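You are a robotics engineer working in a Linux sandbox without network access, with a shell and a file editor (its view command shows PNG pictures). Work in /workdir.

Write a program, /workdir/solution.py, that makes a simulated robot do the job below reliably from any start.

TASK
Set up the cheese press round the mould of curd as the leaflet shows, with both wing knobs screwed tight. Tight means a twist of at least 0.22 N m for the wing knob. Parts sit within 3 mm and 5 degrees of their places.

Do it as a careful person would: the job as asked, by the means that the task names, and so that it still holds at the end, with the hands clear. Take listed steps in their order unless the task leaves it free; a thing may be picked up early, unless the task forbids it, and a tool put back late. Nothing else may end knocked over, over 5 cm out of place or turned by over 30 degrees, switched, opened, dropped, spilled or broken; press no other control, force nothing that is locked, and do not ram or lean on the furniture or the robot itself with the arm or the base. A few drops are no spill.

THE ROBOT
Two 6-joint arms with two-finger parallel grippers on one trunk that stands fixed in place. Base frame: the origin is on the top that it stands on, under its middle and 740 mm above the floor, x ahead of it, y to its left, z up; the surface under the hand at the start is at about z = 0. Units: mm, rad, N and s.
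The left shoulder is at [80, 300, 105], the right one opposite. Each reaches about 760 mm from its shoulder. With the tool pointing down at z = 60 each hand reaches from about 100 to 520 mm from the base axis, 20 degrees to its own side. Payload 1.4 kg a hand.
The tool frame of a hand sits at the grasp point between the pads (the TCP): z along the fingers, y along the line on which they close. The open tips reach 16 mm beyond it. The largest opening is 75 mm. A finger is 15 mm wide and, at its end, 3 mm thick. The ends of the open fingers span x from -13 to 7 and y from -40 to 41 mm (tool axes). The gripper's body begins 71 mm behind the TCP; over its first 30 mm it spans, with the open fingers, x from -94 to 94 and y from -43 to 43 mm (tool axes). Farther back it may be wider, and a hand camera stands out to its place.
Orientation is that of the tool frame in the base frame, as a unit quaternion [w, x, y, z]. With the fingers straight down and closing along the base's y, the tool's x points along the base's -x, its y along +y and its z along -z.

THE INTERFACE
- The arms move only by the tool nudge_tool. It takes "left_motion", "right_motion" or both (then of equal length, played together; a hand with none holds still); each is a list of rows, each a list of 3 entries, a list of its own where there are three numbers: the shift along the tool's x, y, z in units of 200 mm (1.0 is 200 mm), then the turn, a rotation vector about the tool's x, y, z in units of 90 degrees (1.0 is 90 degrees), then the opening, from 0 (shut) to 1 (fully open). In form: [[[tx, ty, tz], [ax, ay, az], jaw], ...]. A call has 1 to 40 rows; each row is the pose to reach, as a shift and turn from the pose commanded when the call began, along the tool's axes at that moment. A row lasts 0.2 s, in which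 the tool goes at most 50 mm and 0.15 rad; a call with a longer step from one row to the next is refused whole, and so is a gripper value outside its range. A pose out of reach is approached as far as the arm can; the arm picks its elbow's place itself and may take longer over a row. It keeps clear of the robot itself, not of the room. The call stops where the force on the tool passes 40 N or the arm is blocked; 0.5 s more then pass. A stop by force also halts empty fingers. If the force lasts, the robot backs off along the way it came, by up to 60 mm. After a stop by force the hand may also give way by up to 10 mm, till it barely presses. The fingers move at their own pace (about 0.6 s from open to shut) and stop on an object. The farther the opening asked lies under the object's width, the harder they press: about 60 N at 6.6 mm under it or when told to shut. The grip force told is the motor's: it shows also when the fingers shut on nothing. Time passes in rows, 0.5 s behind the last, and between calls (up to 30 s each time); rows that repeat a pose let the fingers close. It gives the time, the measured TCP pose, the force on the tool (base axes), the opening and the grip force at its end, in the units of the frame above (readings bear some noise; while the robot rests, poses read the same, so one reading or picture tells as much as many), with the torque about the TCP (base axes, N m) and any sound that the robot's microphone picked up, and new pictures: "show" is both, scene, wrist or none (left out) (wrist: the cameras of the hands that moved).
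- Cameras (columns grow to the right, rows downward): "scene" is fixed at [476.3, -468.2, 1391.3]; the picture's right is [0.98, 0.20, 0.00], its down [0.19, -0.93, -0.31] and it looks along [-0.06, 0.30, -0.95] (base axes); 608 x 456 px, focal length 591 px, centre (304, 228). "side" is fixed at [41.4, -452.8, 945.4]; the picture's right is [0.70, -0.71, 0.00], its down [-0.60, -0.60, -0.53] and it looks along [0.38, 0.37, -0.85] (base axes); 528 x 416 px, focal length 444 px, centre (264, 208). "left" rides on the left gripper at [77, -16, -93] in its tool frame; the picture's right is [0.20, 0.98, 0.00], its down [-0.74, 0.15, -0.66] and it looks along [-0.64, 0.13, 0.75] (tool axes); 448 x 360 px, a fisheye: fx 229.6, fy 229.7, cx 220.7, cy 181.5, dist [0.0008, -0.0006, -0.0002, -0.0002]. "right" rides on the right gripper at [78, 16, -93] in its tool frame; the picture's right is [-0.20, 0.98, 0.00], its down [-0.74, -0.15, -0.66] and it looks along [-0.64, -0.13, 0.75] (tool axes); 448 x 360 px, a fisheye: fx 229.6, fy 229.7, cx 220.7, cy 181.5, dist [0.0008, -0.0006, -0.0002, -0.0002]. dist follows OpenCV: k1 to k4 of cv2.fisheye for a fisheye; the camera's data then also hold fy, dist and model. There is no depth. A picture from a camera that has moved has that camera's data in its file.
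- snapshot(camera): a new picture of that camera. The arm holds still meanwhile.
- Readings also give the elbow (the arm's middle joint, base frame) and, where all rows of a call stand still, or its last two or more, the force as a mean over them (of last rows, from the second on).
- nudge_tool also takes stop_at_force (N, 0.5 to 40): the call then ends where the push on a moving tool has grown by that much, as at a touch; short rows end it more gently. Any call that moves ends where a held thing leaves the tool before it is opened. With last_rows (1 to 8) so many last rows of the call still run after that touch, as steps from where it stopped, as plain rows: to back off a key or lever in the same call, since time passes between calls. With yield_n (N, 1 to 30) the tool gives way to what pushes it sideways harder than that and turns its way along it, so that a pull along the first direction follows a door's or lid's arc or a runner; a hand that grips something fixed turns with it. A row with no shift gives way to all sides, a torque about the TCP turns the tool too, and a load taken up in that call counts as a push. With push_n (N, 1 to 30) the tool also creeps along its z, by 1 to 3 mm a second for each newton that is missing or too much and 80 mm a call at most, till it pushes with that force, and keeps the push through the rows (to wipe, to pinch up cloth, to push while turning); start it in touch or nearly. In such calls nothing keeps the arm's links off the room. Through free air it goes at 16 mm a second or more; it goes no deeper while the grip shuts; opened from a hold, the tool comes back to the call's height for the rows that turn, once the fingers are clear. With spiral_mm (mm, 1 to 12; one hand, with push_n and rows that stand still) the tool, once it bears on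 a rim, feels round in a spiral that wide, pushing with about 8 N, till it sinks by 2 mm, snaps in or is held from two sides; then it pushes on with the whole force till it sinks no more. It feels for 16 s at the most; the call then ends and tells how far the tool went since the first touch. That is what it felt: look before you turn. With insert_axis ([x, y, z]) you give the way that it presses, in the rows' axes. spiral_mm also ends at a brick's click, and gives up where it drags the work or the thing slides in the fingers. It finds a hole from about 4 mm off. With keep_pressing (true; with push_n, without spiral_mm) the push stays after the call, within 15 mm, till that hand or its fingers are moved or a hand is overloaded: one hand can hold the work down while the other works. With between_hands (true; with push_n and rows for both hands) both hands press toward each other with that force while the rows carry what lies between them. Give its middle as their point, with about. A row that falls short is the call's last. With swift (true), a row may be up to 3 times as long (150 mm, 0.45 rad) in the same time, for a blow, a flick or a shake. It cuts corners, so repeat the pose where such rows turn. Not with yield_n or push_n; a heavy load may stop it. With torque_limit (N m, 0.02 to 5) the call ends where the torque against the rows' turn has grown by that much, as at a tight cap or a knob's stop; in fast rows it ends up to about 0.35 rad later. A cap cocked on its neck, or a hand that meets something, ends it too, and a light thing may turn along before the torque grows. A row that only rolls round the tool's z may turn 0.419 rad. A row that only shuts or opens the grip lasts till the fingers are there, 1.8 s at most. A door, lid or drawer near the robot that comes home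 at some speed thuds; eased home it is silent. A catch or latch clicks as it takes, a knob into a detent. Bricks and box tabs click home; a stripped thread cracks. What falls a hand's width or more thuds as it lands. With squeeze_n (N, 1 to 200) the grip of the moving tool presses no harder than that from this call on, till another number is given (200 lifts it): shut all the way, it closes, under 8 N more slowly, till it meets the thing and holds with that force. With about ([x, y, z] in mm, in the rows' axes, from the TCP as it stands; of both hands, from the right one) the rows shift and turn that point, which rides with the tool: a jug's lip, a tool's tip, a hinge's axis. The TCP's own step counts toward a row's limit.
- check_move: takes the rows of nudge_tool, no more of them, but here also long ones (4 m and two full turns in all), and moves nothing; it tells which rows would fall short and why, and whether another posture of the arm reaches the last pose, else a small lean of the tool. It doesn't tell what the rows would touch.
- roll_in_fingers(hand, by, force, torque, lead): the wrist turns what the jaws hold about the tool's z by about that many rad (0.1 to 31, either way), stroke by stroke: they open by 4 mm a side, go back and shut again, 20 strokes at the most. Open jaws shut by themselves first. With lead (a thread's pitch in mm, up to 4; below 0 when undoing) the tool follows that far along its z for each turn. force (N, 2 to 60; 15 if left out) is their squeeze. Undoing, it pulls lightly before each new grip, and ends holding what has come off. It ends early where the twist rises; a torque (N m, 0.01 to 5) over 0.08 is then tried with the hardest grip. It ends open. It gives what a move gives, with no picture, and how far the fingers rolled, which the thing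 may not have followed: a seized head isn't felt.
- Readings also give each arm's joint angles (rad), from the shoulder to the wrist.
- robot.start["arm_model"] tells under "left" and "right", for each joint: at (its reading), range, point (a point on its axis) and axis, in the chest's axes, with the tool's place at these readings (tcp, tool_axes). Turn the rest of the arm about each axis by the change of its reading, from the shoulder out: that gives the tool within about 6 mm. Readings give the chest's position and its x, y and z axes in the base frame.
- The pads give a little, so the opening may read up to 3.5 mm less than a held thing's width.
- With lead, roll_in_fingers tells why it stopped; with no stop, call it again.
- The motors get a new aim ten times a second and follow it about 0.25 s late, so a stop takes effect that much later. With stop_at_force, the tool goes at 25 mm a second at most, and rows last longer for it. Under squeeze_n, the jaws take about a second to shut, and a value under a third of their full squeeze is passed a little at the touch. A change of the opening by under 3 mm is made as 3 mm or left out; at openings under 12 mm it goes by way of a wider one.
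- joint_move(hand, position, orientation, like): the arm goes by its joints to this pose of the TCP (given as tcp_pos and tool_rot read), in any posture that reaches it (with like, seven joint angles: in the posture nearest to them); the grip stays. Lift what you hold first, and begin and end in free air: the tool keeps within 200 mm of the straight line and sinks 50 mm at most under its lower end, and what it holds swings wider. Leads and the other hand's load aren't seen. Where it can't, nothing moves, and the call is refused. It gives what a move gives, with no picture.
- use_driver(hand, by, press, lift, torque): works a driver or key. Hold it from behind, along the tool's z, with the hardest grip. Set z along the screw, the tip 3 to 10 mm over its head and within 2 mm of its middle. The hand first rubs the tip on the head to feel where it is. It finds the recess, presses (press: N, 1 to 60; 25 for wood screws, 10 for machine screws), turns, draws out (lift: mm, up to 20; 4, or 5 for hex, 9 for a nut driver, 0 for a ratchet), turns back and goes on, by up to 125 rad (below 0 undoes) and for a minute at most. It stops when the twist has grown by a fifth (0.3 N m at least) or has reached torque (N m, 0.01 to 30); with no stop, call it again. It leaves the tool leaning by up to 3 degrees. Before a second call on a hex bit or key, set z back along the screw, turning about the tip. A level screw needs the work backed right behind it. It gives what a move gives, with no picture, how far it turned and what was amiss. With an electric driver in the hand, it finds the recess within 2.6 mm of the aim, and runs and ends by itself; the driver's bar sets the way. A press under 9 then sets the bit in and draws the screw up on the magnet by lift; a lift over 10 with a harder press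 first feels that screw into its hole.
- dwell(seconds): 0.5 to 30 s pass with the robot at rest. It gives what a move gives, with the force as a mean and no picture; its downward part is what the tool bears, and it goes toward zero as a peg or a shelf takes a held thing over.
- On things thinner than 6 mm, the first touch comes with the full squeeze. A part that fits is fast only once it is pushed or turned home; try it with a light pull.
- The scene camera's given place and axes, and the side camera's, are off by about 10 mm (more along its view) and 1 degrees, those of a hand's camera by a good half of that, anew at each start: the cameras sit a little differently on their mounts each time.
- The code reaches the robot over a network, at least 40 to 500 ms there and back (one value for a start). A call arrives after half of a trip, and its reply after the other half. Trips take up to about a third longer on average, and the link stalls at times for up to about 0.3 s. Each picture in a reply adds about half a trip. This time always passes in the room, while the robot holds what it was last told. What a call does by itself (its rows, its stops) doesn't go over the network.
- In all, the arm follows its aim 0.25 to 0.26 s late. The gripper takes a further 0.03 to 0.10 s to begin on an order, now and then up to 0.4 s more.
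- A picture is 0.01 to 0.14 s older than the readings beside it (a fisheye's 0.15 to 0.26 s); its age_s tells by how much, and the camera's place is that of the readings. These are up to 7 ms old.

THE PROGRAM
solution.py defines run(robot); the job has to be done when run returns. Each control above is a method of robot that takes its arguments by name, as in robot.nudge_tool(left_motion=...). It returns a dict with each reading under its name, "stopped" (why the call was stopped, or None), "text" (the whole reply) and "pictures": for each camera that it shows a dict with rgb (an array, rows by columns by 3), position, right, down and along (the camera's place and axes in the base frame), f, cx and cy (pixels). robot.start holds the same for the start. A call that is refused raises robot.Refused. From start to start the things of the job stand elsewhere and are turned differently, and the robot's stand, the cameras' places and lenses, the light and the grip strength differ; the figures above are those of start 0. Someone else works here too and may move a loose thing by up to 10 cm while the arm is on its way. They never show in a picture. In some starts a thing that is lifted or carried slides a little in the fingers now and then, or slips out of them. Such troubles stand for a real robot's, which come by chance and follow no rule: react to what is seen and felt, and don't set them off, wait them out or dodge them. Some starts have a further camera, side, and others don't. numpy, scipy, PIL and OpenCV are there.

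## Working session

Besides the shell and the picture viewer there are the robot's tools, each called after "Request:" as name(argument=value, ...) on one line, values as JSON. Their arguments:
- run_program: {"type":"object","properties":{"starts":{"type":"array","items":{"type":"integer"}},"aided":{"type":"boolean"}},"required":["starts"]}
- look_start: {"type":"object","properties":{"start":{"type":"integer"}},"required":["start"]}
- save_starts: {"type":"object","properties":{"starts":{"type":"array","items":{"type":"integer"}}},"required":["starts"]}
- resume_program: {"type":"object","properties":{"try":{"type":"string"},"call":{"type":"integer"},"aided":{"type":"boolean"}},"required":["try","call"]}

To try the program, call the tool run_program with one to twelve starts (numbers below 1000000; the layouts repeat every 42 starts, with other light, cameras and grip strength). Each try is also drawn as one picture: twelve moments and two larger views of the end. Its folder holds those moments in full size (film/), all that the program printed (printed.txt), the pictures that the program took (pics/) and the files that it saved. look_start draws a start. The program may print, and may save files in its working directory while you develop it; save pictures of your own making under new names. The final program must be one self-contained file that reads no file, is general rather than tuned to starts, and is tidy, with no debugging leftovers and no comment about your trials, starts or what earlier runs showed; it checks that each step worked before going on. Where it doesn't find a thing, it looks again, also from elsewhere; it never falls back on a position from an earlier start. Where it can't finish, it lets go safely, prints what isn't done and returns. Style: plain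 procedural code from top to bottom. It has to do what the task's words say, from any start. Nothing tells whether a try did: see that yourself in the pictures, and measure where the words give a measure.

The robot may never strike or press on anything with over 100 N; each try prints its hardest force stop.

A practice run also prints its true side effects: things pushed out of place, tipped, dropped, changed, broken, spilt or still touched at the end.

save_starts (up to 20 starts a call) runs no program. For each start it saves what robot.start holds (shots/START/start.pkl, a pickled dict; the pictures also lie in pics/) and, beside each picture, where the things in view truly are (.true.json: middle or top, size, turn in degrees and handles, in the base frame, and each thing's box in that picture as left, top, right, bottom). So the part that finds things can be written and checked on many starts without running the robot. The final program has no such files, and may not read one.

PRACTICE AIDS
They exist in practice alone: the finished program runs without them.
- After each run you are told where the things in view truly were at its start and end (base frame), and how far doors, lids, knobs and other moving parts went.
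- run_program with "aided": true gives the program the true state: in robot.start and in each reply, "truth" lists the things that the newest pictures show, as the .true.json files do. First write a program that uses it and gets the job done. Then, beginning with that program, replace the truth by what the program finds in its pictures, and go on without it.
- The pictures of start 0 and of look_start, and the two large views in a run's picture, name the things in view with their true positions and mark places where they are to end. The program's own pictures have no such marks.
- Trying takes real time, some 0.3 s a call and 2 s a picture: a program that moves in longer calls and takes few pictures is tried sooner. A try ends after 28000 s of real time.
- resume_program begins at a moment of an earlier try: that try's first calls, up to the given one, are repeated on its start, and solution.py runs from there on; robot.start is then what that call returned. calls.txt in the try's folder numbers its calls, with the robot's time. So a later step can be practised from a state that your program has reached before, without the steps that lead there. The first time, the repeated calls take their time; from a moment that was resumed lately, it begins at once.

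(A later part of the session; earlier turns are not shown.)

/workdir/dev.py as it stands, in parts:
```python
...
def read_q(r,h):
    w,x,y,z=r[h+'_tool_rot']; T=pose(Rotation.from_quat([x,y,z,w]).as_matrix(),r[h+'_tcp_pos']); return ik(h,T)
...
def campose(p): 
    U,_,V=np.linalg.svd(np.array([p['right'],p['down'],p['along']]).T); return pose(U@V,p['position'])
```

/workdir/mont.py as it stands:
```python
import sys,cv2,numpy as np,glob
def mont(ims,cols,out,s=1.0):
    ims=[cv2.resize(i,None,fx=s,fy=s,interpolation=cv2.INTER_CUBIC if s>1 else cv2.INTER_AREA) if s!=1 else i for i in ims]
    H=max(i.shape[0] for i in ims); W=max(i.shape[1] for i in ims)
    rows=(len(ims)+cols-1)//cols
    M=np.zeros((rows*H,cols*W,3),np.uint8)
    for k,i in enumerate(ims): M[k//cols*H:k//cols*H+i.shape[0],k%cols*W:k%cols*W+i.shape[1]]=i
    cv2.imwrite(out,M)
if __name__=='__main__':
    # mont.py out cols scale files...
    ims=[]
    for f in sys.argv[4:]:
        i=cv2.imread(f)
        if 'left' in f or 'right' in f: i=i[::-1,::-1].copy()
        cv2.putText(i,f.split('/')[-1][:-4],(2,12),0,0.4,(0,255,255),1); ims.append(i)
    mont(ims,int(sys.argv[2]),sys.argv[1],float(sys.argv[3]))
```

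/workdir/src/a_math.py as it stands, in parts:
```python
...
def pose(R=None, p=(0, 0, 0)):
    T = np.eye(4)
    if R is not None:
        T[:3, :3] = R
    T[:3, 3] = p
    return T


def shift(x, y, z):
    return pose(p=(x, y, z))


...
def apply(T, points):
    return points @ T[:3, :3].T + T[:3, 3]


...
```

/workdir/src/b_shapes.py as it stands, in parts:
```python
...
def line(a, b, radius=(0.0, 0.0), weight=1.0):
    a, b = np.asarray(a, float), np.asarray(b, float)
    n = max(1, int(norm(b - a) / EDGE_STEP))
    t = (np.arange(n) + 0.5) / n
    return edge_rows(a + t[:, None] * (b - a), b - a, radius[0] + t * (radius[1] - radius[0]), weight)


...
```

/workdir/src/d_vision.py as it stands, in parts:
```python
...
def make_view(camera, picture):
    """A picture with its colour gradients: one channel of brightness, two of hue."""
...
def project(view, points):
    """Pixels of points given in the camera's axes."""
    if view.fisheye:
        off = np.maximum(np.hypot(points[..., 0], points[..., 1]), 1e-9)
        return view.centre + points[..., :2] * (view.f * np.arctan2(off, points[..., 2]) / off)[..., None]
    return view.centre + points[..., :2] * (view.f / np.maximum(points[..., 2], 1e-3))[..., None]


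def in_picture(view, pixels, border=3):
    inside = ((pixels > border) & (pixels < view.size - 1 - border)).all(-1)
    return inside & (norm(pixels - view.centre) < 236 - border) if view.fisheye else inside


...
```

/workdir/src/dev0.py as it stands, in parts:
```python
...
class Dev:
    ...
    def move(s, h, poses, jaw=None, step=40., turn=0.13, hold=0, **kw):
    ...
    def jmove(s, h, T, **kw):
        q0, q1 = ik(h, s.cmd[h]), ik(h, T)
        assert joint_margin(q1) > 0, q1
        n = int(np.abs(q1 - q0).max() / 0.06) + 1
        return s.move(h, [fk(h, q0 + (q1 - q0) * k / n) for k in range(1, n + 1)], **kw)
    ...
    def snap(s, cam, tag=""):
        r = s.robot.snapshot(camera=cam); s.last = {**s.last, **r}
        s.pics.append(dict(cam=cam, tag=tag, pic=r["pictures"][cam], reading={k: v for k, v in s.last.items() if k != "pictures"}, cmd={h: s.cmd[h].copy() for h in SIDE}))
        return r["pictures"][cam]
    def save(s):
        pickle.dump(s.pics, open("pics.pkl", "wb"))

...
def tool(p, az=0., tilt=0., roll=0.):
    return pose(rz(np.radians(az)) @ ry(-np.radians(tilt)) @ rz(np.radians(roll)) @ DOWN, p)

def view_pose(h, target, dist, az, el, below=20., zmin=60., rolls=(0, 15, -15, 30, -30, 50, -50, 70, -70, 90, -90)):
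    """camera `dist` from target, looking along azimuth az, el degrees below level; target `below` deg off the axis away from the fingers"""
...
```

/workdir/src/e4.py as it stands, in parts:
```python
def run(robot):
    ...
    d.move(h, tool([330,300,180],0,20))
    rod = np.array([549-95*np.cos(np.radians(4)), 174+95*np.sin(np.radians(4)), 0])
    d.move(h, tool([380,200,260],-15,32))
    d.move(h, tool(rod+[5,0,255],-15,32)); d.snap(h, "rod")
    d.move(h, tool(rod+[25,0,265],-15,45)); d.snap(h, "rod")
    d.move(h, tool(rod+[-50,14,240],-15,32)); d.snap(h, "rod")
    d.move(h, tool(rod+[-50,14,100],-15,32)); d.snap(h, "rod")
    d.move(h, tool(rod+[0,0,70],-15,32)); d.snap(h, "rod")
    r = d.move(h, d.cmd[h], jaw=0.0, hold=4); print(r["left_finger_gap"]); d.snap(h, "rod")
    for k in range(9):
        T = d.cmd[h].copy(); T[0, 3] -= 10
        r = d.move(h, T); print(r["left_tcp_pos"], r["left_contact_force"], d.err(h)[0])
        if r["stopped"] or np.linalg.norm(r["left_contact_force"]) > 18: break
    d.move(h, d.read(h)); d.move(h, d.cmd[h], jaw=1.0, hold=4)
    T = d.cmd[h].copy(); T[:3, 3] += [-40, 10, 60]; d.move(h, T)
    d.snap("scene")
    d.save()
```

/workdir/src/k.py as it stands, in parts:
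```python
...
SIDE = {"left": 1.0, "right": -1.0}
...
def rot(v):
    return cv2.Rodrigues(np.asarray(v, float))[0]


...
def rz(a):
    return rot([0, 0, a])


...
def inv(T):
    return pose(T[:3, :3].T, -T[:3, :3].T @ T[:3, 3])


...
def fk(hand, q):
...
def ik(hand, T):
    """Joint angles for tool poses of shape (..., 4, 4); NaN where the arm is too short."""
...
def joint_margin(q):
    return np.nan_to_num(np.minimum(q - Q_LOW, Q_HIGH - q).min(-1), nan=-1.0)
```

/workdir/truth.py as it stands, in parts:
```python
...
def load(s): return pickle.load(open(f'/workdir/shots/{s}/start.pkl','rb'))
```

```bash
cd /workdir
cat > t3.py <<'EOF'
from dev import *
L=pickle.load(open('runs/006_start4/pics.pkl','rb'))
ims=[]
for p in L:
    if p['tag'] in('gripper','shut'):
        im=(np.clip(p['pic']['rgb']/255.*1.5,0,1)**0.55*255).astype(np.uint8)[::-1,::-1,::-1]
        ims.append(cv2.resize(im[:300,40:400],None,fx=1.8,fy=1.8,interpolation=cv2.INTER_CUBIC))
L=pickle.load(open('runs/009_start6/pics.pkl','rb'))
im=(np.clip(L[9]['pic']['rgb']/255.*1.5,0,1)**0.55*255).astype(np.uint8)[::-1,::-1,::-1]
ims.append(cv2.resize(im[:300,40:400],None,fx=1.8,fy=1.8,interpolation=cv2.INTER_CUBIC))
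mont(ims,3,'v/a.png')
EOF
python3 t3.py
```

```text
(no output)
```

View /workdir/v/a.png

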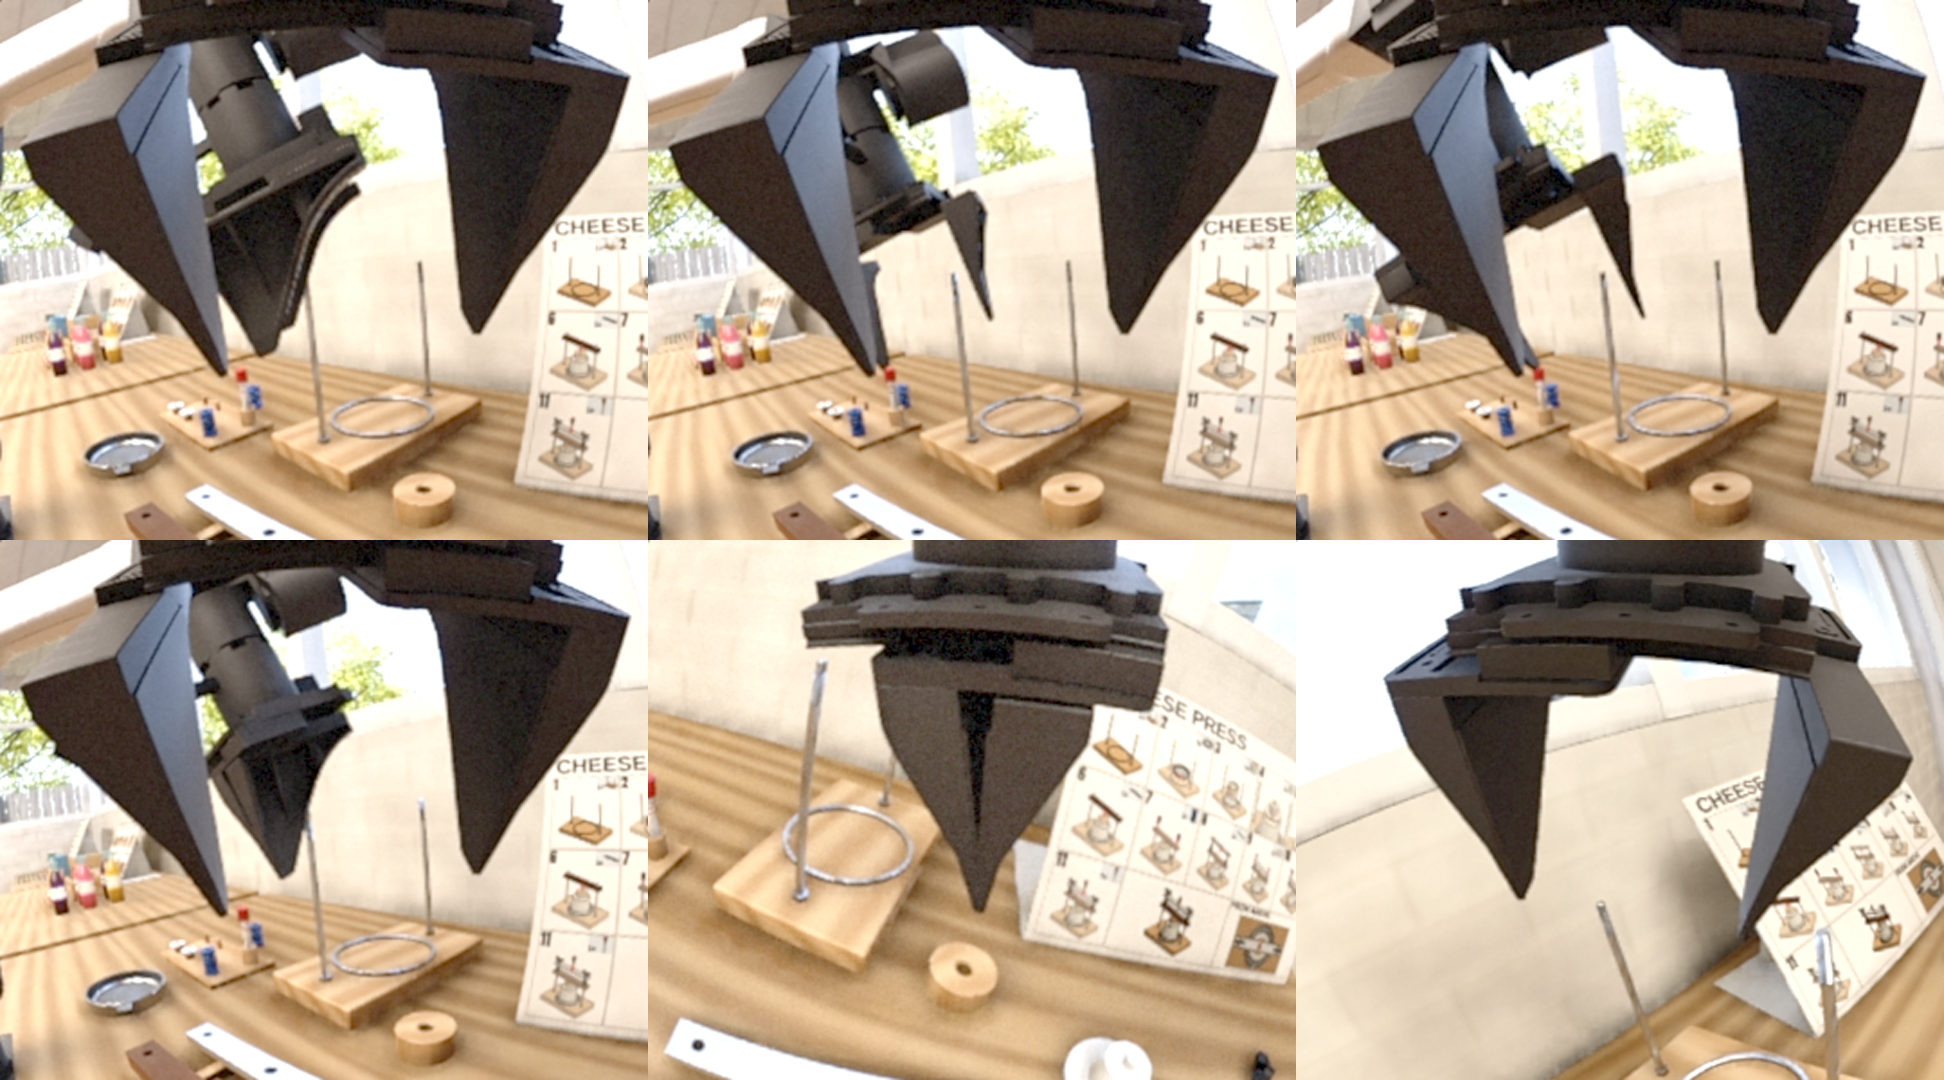

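```bash
cd /workdir && cat > src/e8.py <<'EOF'
def run(robot):
    d = Dev(robot)
    for h in SIDE:
        s = SIDE[h]
        d.move(h, tool([330, 300 * s, 200], 0, 25))
        d.move(h, tool([300, 300 * s, 350], 0, 75))
        for j in (1.0, 0.75, 0.5, 0.25, 0.0):
            d.move(h, d.cmd[h], jaw=j, hold=3); d.snap(h, "gap")
    if robot.start["truth"][0]["centre"][0] == 549:
        T = tool([340, 20, 330], -45, 75); d.jmove("left", T, jaw=0.6)
        c = T[:3, 3] - 35 * T[:3, 2]
        V = view_pose("right", c, 210, 40, 15, 24); d.jmove("right", V, jaw=1.0)
        for ro in (-110, -90, -65, -35, 0, 35, 65, 90, 110):
            q = ik("left", T); q[5] = np.radians(ro); R = fk("left", q)
            R[:3, 3] = T[:3, 3]
            if joint_margin(ik("left", R)) < 0.01: R = fk("left", q)
            d.jmove("left", R); d.snap("right", "other"); d.snap("left", "gap")
        d.snap("scene"); d.snap("side")
    d.save()
EOF
cat src/k.py src/dev0.py src/e8.py > solution.py
```

```text
(no output)
```

Request:
run_program(starts=[4,2,5], aided=true)

```text
start 4: the program ran to its end; ended at 66 s after 55 calls; force stops 0; side effects: none; picture: runs/012_start4/film.png
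truly, at the start (base frame, mm): cheese press base middle [549.0, 174.0, 112.0], turned 176.0 degrees; whey dish middle [269.0, 391.0, 11.0], turned -16.0 degrees; curd mould middle [108.0, -139.0, 36.0], turned 45.0 degrees; follower disc middle [377.0, -104.0, 23.0], turned 28.0 degrees; pusher block middle [441.0, 33.0, 13.0], turned 0.0 degrees; wooden pressing bar middle [248.0, 87.0, 24.0], turned -83.0 degrees; gauge pin middle [456.0, 354.0, 53.0], turned -90.0 degrees; press spring middle [395.0, 363.0, 29.0], turned -23.0 degrees; press spring middle [520.0, 436.0, 19.0], turned 107.0 degrees; metal cross bar middle [313.0, 94.0, 19.0], turned -83.0 degrees; nylon washer middle [399.0, 503.0, 23.0], turned -90.0 degrees; nylon washer middle [399.0, 453.0, 23.0], turned -90.0 degrees; wing knob middle [127.0, 30.0, 10.0], turned 57.0 degrees; wing knob middle [403.0, -303.0, 10.0], turned 147.0 degrees; leaflet middle [638.0, -222.0, 133.0], turned -84.0 degrees; peg board middle [427.0, 429.0, 18.0], turned -90.0 degrees
truly, at the end (base frame, mm): cheese press base middle [549.0, 174.0, 112.0], turned 176.0 degrees; whey dish middle [269.0, 391.0, 11.0], turned -16.0 degrees; curd mould middle [108.0, -139.0, 36.0], turned 45.0 degrees; follower disc middle [377.0, -104.0, 23.0], turned 28.0 degrees; pusher block middle [441.0, 33.0, 13.0], turned 0.0 degrees; wooden pressing bar middle [248.0, 87.0, 24.0], turned -83.0 degrees; gauge pin middle [456.0, 354.0, 53.0], turned -90.0 degrees; press spring middle [395.0, 363.0, 29.0], turned -23.0 degrees; press spring middle [520.0, 436.0, 19.0], turned 107.0 degrees; metal cross bar middle [313.0, 94.0, 19.0], turned -83.0 degrees; nylon washer middle [399.0, 503.0, 23.0], turned -90.0 degrees; nylon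 washer middle [399.0, 453.0, 23.0], turned -90.0 degrees; wing knob middle [127.0, 30.0, 10.0], turned 57.0 degrees; wing knob middle [403.0, -303.0, 10.0], turned 147.0 degrees; bar rest middle [280.0, 90.0, 7.0], turned -83.0 degrees

start 2: the program ran to its end; ended at 24 s after 24 calls; force stops 0; side effects: none; picture: runs/012_start2/film.png
truly, at the start (base frame, mm): cheese press base middle [528.0, -15.0, 112.0], turned 11.0 degrees; whey dish middle [239.0, 218.0, 11.0], turned -21.0 degrees; curd mould middle [146.0, -417.0, 36.0], turned -36.0 degrees; follower disc middle [367.0, -292.0, 23.0], turned -177.0 degrees; pusher block middle [301.0, -450.0, 13.0], turned -124.0 degrees; wooden pressing bar middle [228.0, -83.0, 24.0], turned -86.0 degrees; gauge pin middle [458.0, 167.0, 53.0], turned -89.0 degrees; press spring middle [524.0, 159.0, 19.0], turned 156.0 degrees; press spring middle [440.0, 216.0, 29.0], turned -176.0 degrees; metal cross bar middle [294.0, -78.0, 19.0], turned -86.0 degrees; nylon washer middle [400.0, 316.0, 23.0], turned -89.0 degrees; nylon washer middle [401.0, 266.0, 23.0], turned -89.0 degrees; wing knob middle [421.0, -431.0, 10.0], turned 112.0 degrees; wing knob middle [157.0, -234.0, 10.0], turned 35.0 degrees; peg board middle [429.0, 241.0, 18.0], turned -89.0 degrees; leaflet middle [644.0, -411.0, 133.0], turned -89.0 degrees
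truly, at the end (base frame, mm): cheese press base middle [528.0, -15.0, 112.0], turned 11.0 degrees; whey dish middle [239.0, 218.0, 11.0], turned -21.0 degrees; curd mould middle [146.0, -417.0, 36.0], turned -36.0 degrees; follower disc middle [367.0, -292.0, 23.0], turned -177.0 degrees; pusher block middle [301.0, -450.0, 13.0], turned -124.0 degrees; wooden pressing bar middle [228.0, -83.0, 24.0], turned -86.0 degrees; gauge pin middle [458.0, 167.0, 53.0], turned -89.0 degrees; press spring middle [524.0, 159.0, 19.0], turned 156.0 degrees; press spring middle [440.0, 216.0, 29.0], turned -176.0 degrees; metal cross bar middle [294.0, -78.0, 19.0], turned -86.0 degrees; nylon washer middle [400.0, 316.0, 23.0], turned -89.0 degrees; nylon washer middle [401.0, 266.0, 23.0], turned -89.0 degrees; wing knob middle [421.0, -431.0, 10.0], turned 112.0 degrees; wing knob middle [157.0, -234.0, 10.0], turned 35.0 degrees; peg board middle [429.0, 241.0, 18.0], turned -89.0 degrees; bar rest middle [261.0, -81.0, 7.0], turned -86.0 degrees

start 5: the program ran to its end; ended at 23 s after 24 calls; force stops 0; side effects: none; picture: runs/012_start5/film.png
truly, at the start (base frame, mm): cheese press base middle [394.0, 92.0, 112.0], turned -87.0 degrees; whey dish middle [225.0, 300.0, 11.0], turned -94.0 degrees; curd mould middle [291.0, -304.0, 36.0], turned -18.0 degrees; follower disc middle [306.0, -148.0, 23.0], turned -172.0 degrees; pusher block middle [426.0, -206.0, 13.0], turned -47.0 degrees; wooden pressing bar middle [139.0, 2.0, 16.0], turned 90.0 degrees; gauge pin middle [486.0, 291.0, 53.0], turned -87.0 degrees; press spring middle [326.0, 485.0, 19.0], turned 36.0 degrees; press spring middle [200.0, 437.0, 19.0], turned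 -175.0 degrees; metal cross bar middle [245.0, 69.0, 19.0], turned -92.0 degrees; nylon washer middle [424.0, 438.0, 23.0], turned -87.0 degrees; nylon washer middle [426.0, 388.0, 23.0], turned -87.0 degrees; wing knob middle [133.0, -150.0, 10.0], turned 17.0 degrees; wing knob middle [40.0, -149.0, 10.0], turned 95.0 degrees; peg board middle [455.0, 364.0, 18.0], turned -87.0 degrees; leaflet middle [606.0, -221.0, 133.0], turned -90.0 degrees
truly, at the end (base frame, mm): cheese press base middle [394.0, 92.0, 112.0], turned -87.0 degrees; whey dish middle [225.0, 300.0, 11.0], turned -94.0 degrees; curd mould middle [291.0, -304.0, 36.0], turned -18.0 degrees; follower disc middle [306.0, -148.0, 23.0], turned -172.0 degrees; pusher block middle [426.0, -206.0, 13.0], turned -47.0 degrees; wooden pressing bar middle [139.0, 2.0, 16.0], turned 90.0 degrees; gauge pin middle [486.0, 291.0, 53.0], turned -87.0 degrees; press spring middle [326.0, 485.0, 19.0], turned 36.0 degrees; press spring middle [200.0, 437.0, 19.0], turned -175.0 degrees; metal cross bar middle [245.0, 69.0, 19.0], turned -92.0 degrees; nylon washer middle [424.0, 438.0, 23.0], turned -87.0 degrees; nylon washer middle [426.0, 388.0, 23.0], turned -87.0 degrees; wing knob middle [133.0, -150.0, 10.0], turned 17.0 degrees; wing knob middle [40.0, -149.0, 10.0], turned 95.0 degrees; peg board middle [455.0, 364.0, 18.0], turned -87.0 degrees; leaflet middle [606.0, -221.0, 133.0], turned -90.0 degrees
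```

```bash
cd /workdir && cat > t3.py <<'EOF'
from dev import *
L=pickle.load(open(sorted(glob.glob('runs/*_start4'))[-1]+'/pics.pkl','rb'))
ims=[]
for p in L:
    if p['tag'] in('other',):
        im=(np.clip(p['pic']['rgb']/255.*1.5,0,1)**0.55*255).astype(np.uint8)[::-1,::-1,::-1]
        ims.append(cv2.resize(im[110:,10:370],None,fx=1.8,fy=1.8,interpolation=cv2.INTER_CUBIC))
mont(ims,3,'v/a.png')
EOF
python3 t3.py
```

```text
(no output)
```

View /workdir/v/a.png

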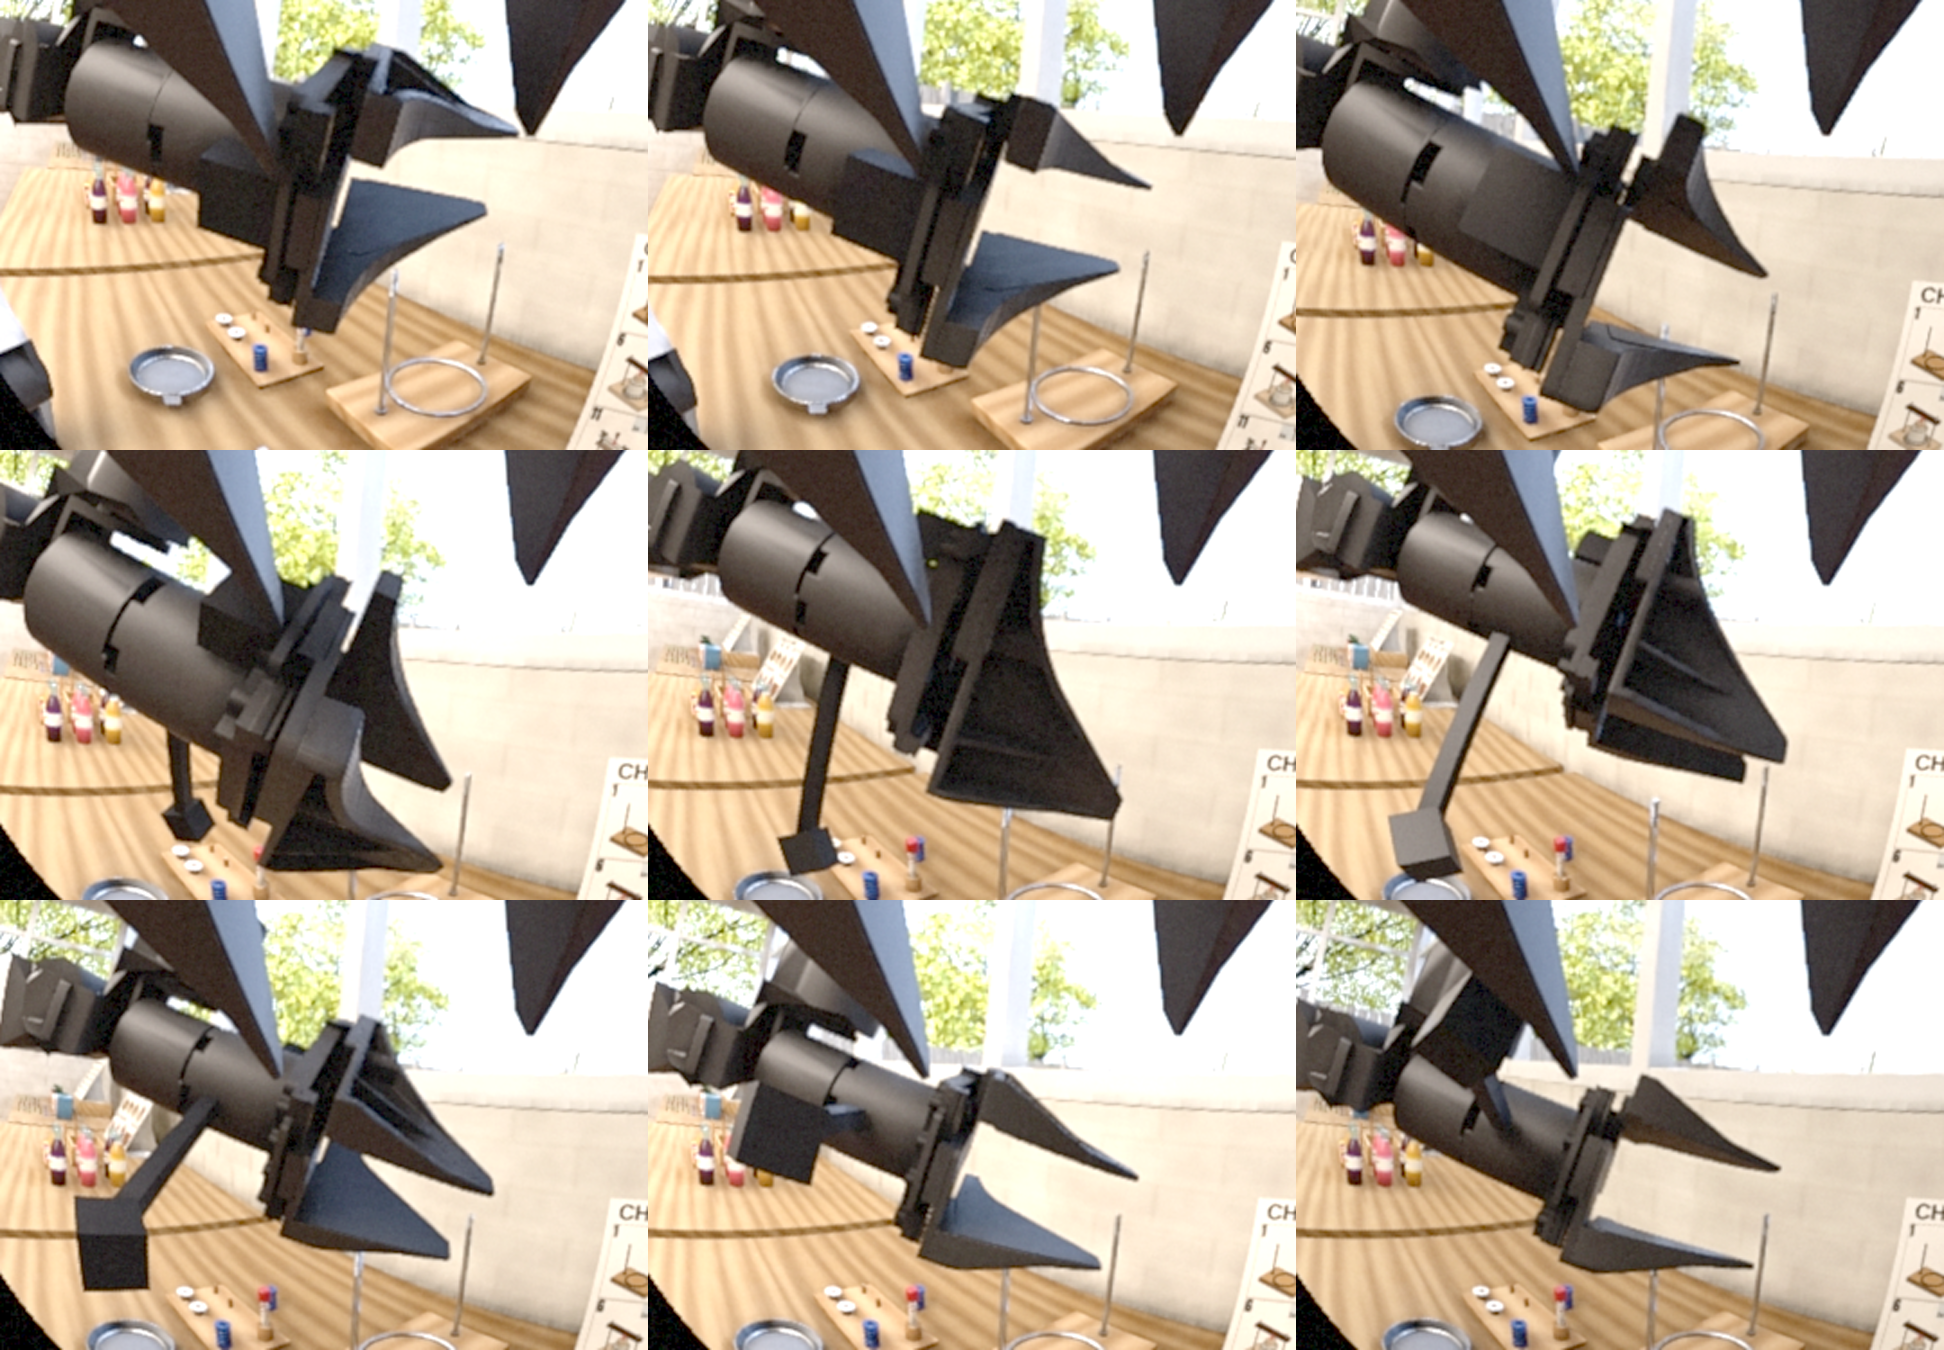

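```bash
cd /workdir && cat > t4.py <<'EOF'
from dev import *
from scipy.optimize import least_squares
L=[p for p in pickle.load(open('runs/012_start4/pics.pkl','rb')) if p['tag']=='other']
# clicked points in the montage: name -> {view:(x,y)}
def px(k,x,y):
    x-=648*(k%3); y-=450*(k//3); u=(x+0.5)/1.8-0.5+10; v=(y+0.5)/1.8-0.5+110
    return np.array([447-u,359-v])
clicks={
 'tipA':{0:(486,211),1:(1118,268),2:(1739,362),3:(440,866),4:(1118,808),5:(1785,752),6:(492,1187),7:(1137,1177),8:(1779,1167)},
 'tipB':{0:(518,133),1:(1150,187),2:(1767,275),3:(450,786),5:(1745,772),6:(448,1250),7:(1099,1265),8:(1752,1266)},
 'cam':{3:(188,820),4:(808,851),5:(1425,845),6:(113,1240),7:(778,1135)},
}
vs=[make_view('c',p['pic']) for p in L]
A=[inv(campose(p['pic']))@fk('left',read_q(p['reading'],'left')) for p in L]
print([p['reading']['left_finger_gap'] for p in L]); gap=L[0]['reading']['left_finger_gap']
def res(x):
    r=[]; Ec=pose(rot(x[3:6]*DEG),x[:3])
    P={'tipA':x[6:9]*[1,1,1],'tipB':x[6:9]*[1,-1,1],'cam':x[9:12]}
    for n,c in clicks.items():
        for k,xy in c.items():
            E=pose(rot(x[15+6*k:18+6*k]*DEG),x[12+6*k:15+6*k])
            r+=list((project(vs[k],apply(Ec@A[k]@shift(-44,0,0)@pose(rz(x[-1]*DEG))@shift(44,0,0)@E,P[n]))-px(k,*xy))/1.0)
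    return np.r_[r,x[:3]/15,x[3:6]/3,(x[6:9]-[0,np.sign(x[7])*(gap/2+1),16])/[10,0.3,0.3],(x[9:12]-[77,-16,-93])/8,(x[12:-1].reshape(-1,6)/[1,1,1,.3,.3,.3]).ravel(),x[-1]/3]
for sg in(1,-1):
    x0=np.zeros(13+54); x0[6:12]=0,sg*23,16,77,-16,-93
    o=least_squares(res,x0); print(o.cost,o.x[:12],o.x[-1])
    if sg==1 or o.cost<best.cost: best=o
x=best.x; Ec=pose(rot(x[3:6]*DEG),x[:3])
Ts=[Ec@A[k]@shift(-44,0,0)@pose(rz(x[-1]*DEG))@shift(44,0,0)@pose(rot(x[15+6*k:18+6*k]*DEG),x[12+6*k:15+6*k]) for k in range(9)]
pickle.dump(Ts,open('t4.pkl','wb'))
g=np.stack(np.meshgrid(np.arange(-120,110,1.),np.arange(-80,80,1.),np.arange(-190,25,1.),indexing='ij'),-1).astype(np.float32); sh=g.shape[:3]; P=g.reshape(-1,3); idx=np.arange(len(P))
for v,T,p in zip(vs,Ts,L):
    im=p['pic']['rgb'].astype(np.float32); lum=im.mean(2); fg=(lum<75)|((im[...,2]>=im[...,0]-4)&(lum<125))
    fg=cv2.morphologyEx(fg.astype(np.uint8),cv2.MORPH_CLOSE,np.ones((3,3)))
    u=project(v,apply(T,P[idx])).round().astype(int); ok=in_picture(v,u,0); keep=~ok; keep[ok]=fg[u[ok,1],u[ok,0]]>0; idx=idx[keep]
V=np.zeros(len(P),bool); V[idx]=1; V=V.reshape(sh); np.save('hand.npy',V)
def show(m,x0,y0):
    im=cv2.resize((255-np.clip(m*6+(m>0)*60,0,255)).astype(np.uint8),None,fx=3,fy=3,interpolation=0); im=cv2.cvtColor(im,cv2.COLOR_GRAY2BGR)
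    for a in range(-200,200,20):
        cv2.line(im,((a-x0)*3+1,0),((a-x0)*3+1,999),(0,0,255) if a==0 else (200,200,0),1); cv2.line(im,(0,(a-y0)*3+1),(999,(a-y0)*3+1),(0,0,255) if a==0 else (200,200,0),1)
        cv2.putText(im,str(a),((a-x0)*3+3,10),0,.35,(0,0,255)); cv2.putText(im,str(a),(0,(a-y0)*3),0,.35,(0,0,255))
    return im
mont([show(V.sum(1).T,-120,-190),show(V.sum(0).T,-80,-190),show(V[:,:,190-100:190-60].sum(2).T,-120,-80),show(V[:,:,190-55:].sum(2).T,-120,-80)],2,'v/a.png')
EOF
OMP_NUM_THREADS=1 python3 t4.py
```

```text
[45.5, 45.5, 45.5, 45.5, 45.5, 45.5, 45.5, 45.5, 45.5]
11.621972560593429 [  12.15   15.97  -18.45   -2.94   -2.18    3.     -0.84  -23.86   16.01   82.83  -18.97 -107.48] 2.492177881373599
11.621972560570118 [  12.15   15.97  -18.45   -2.94   -2.18    3.     -0.84  -23.86   16.01   82.83  -18.97 -107.48] 2.492173138938665
```

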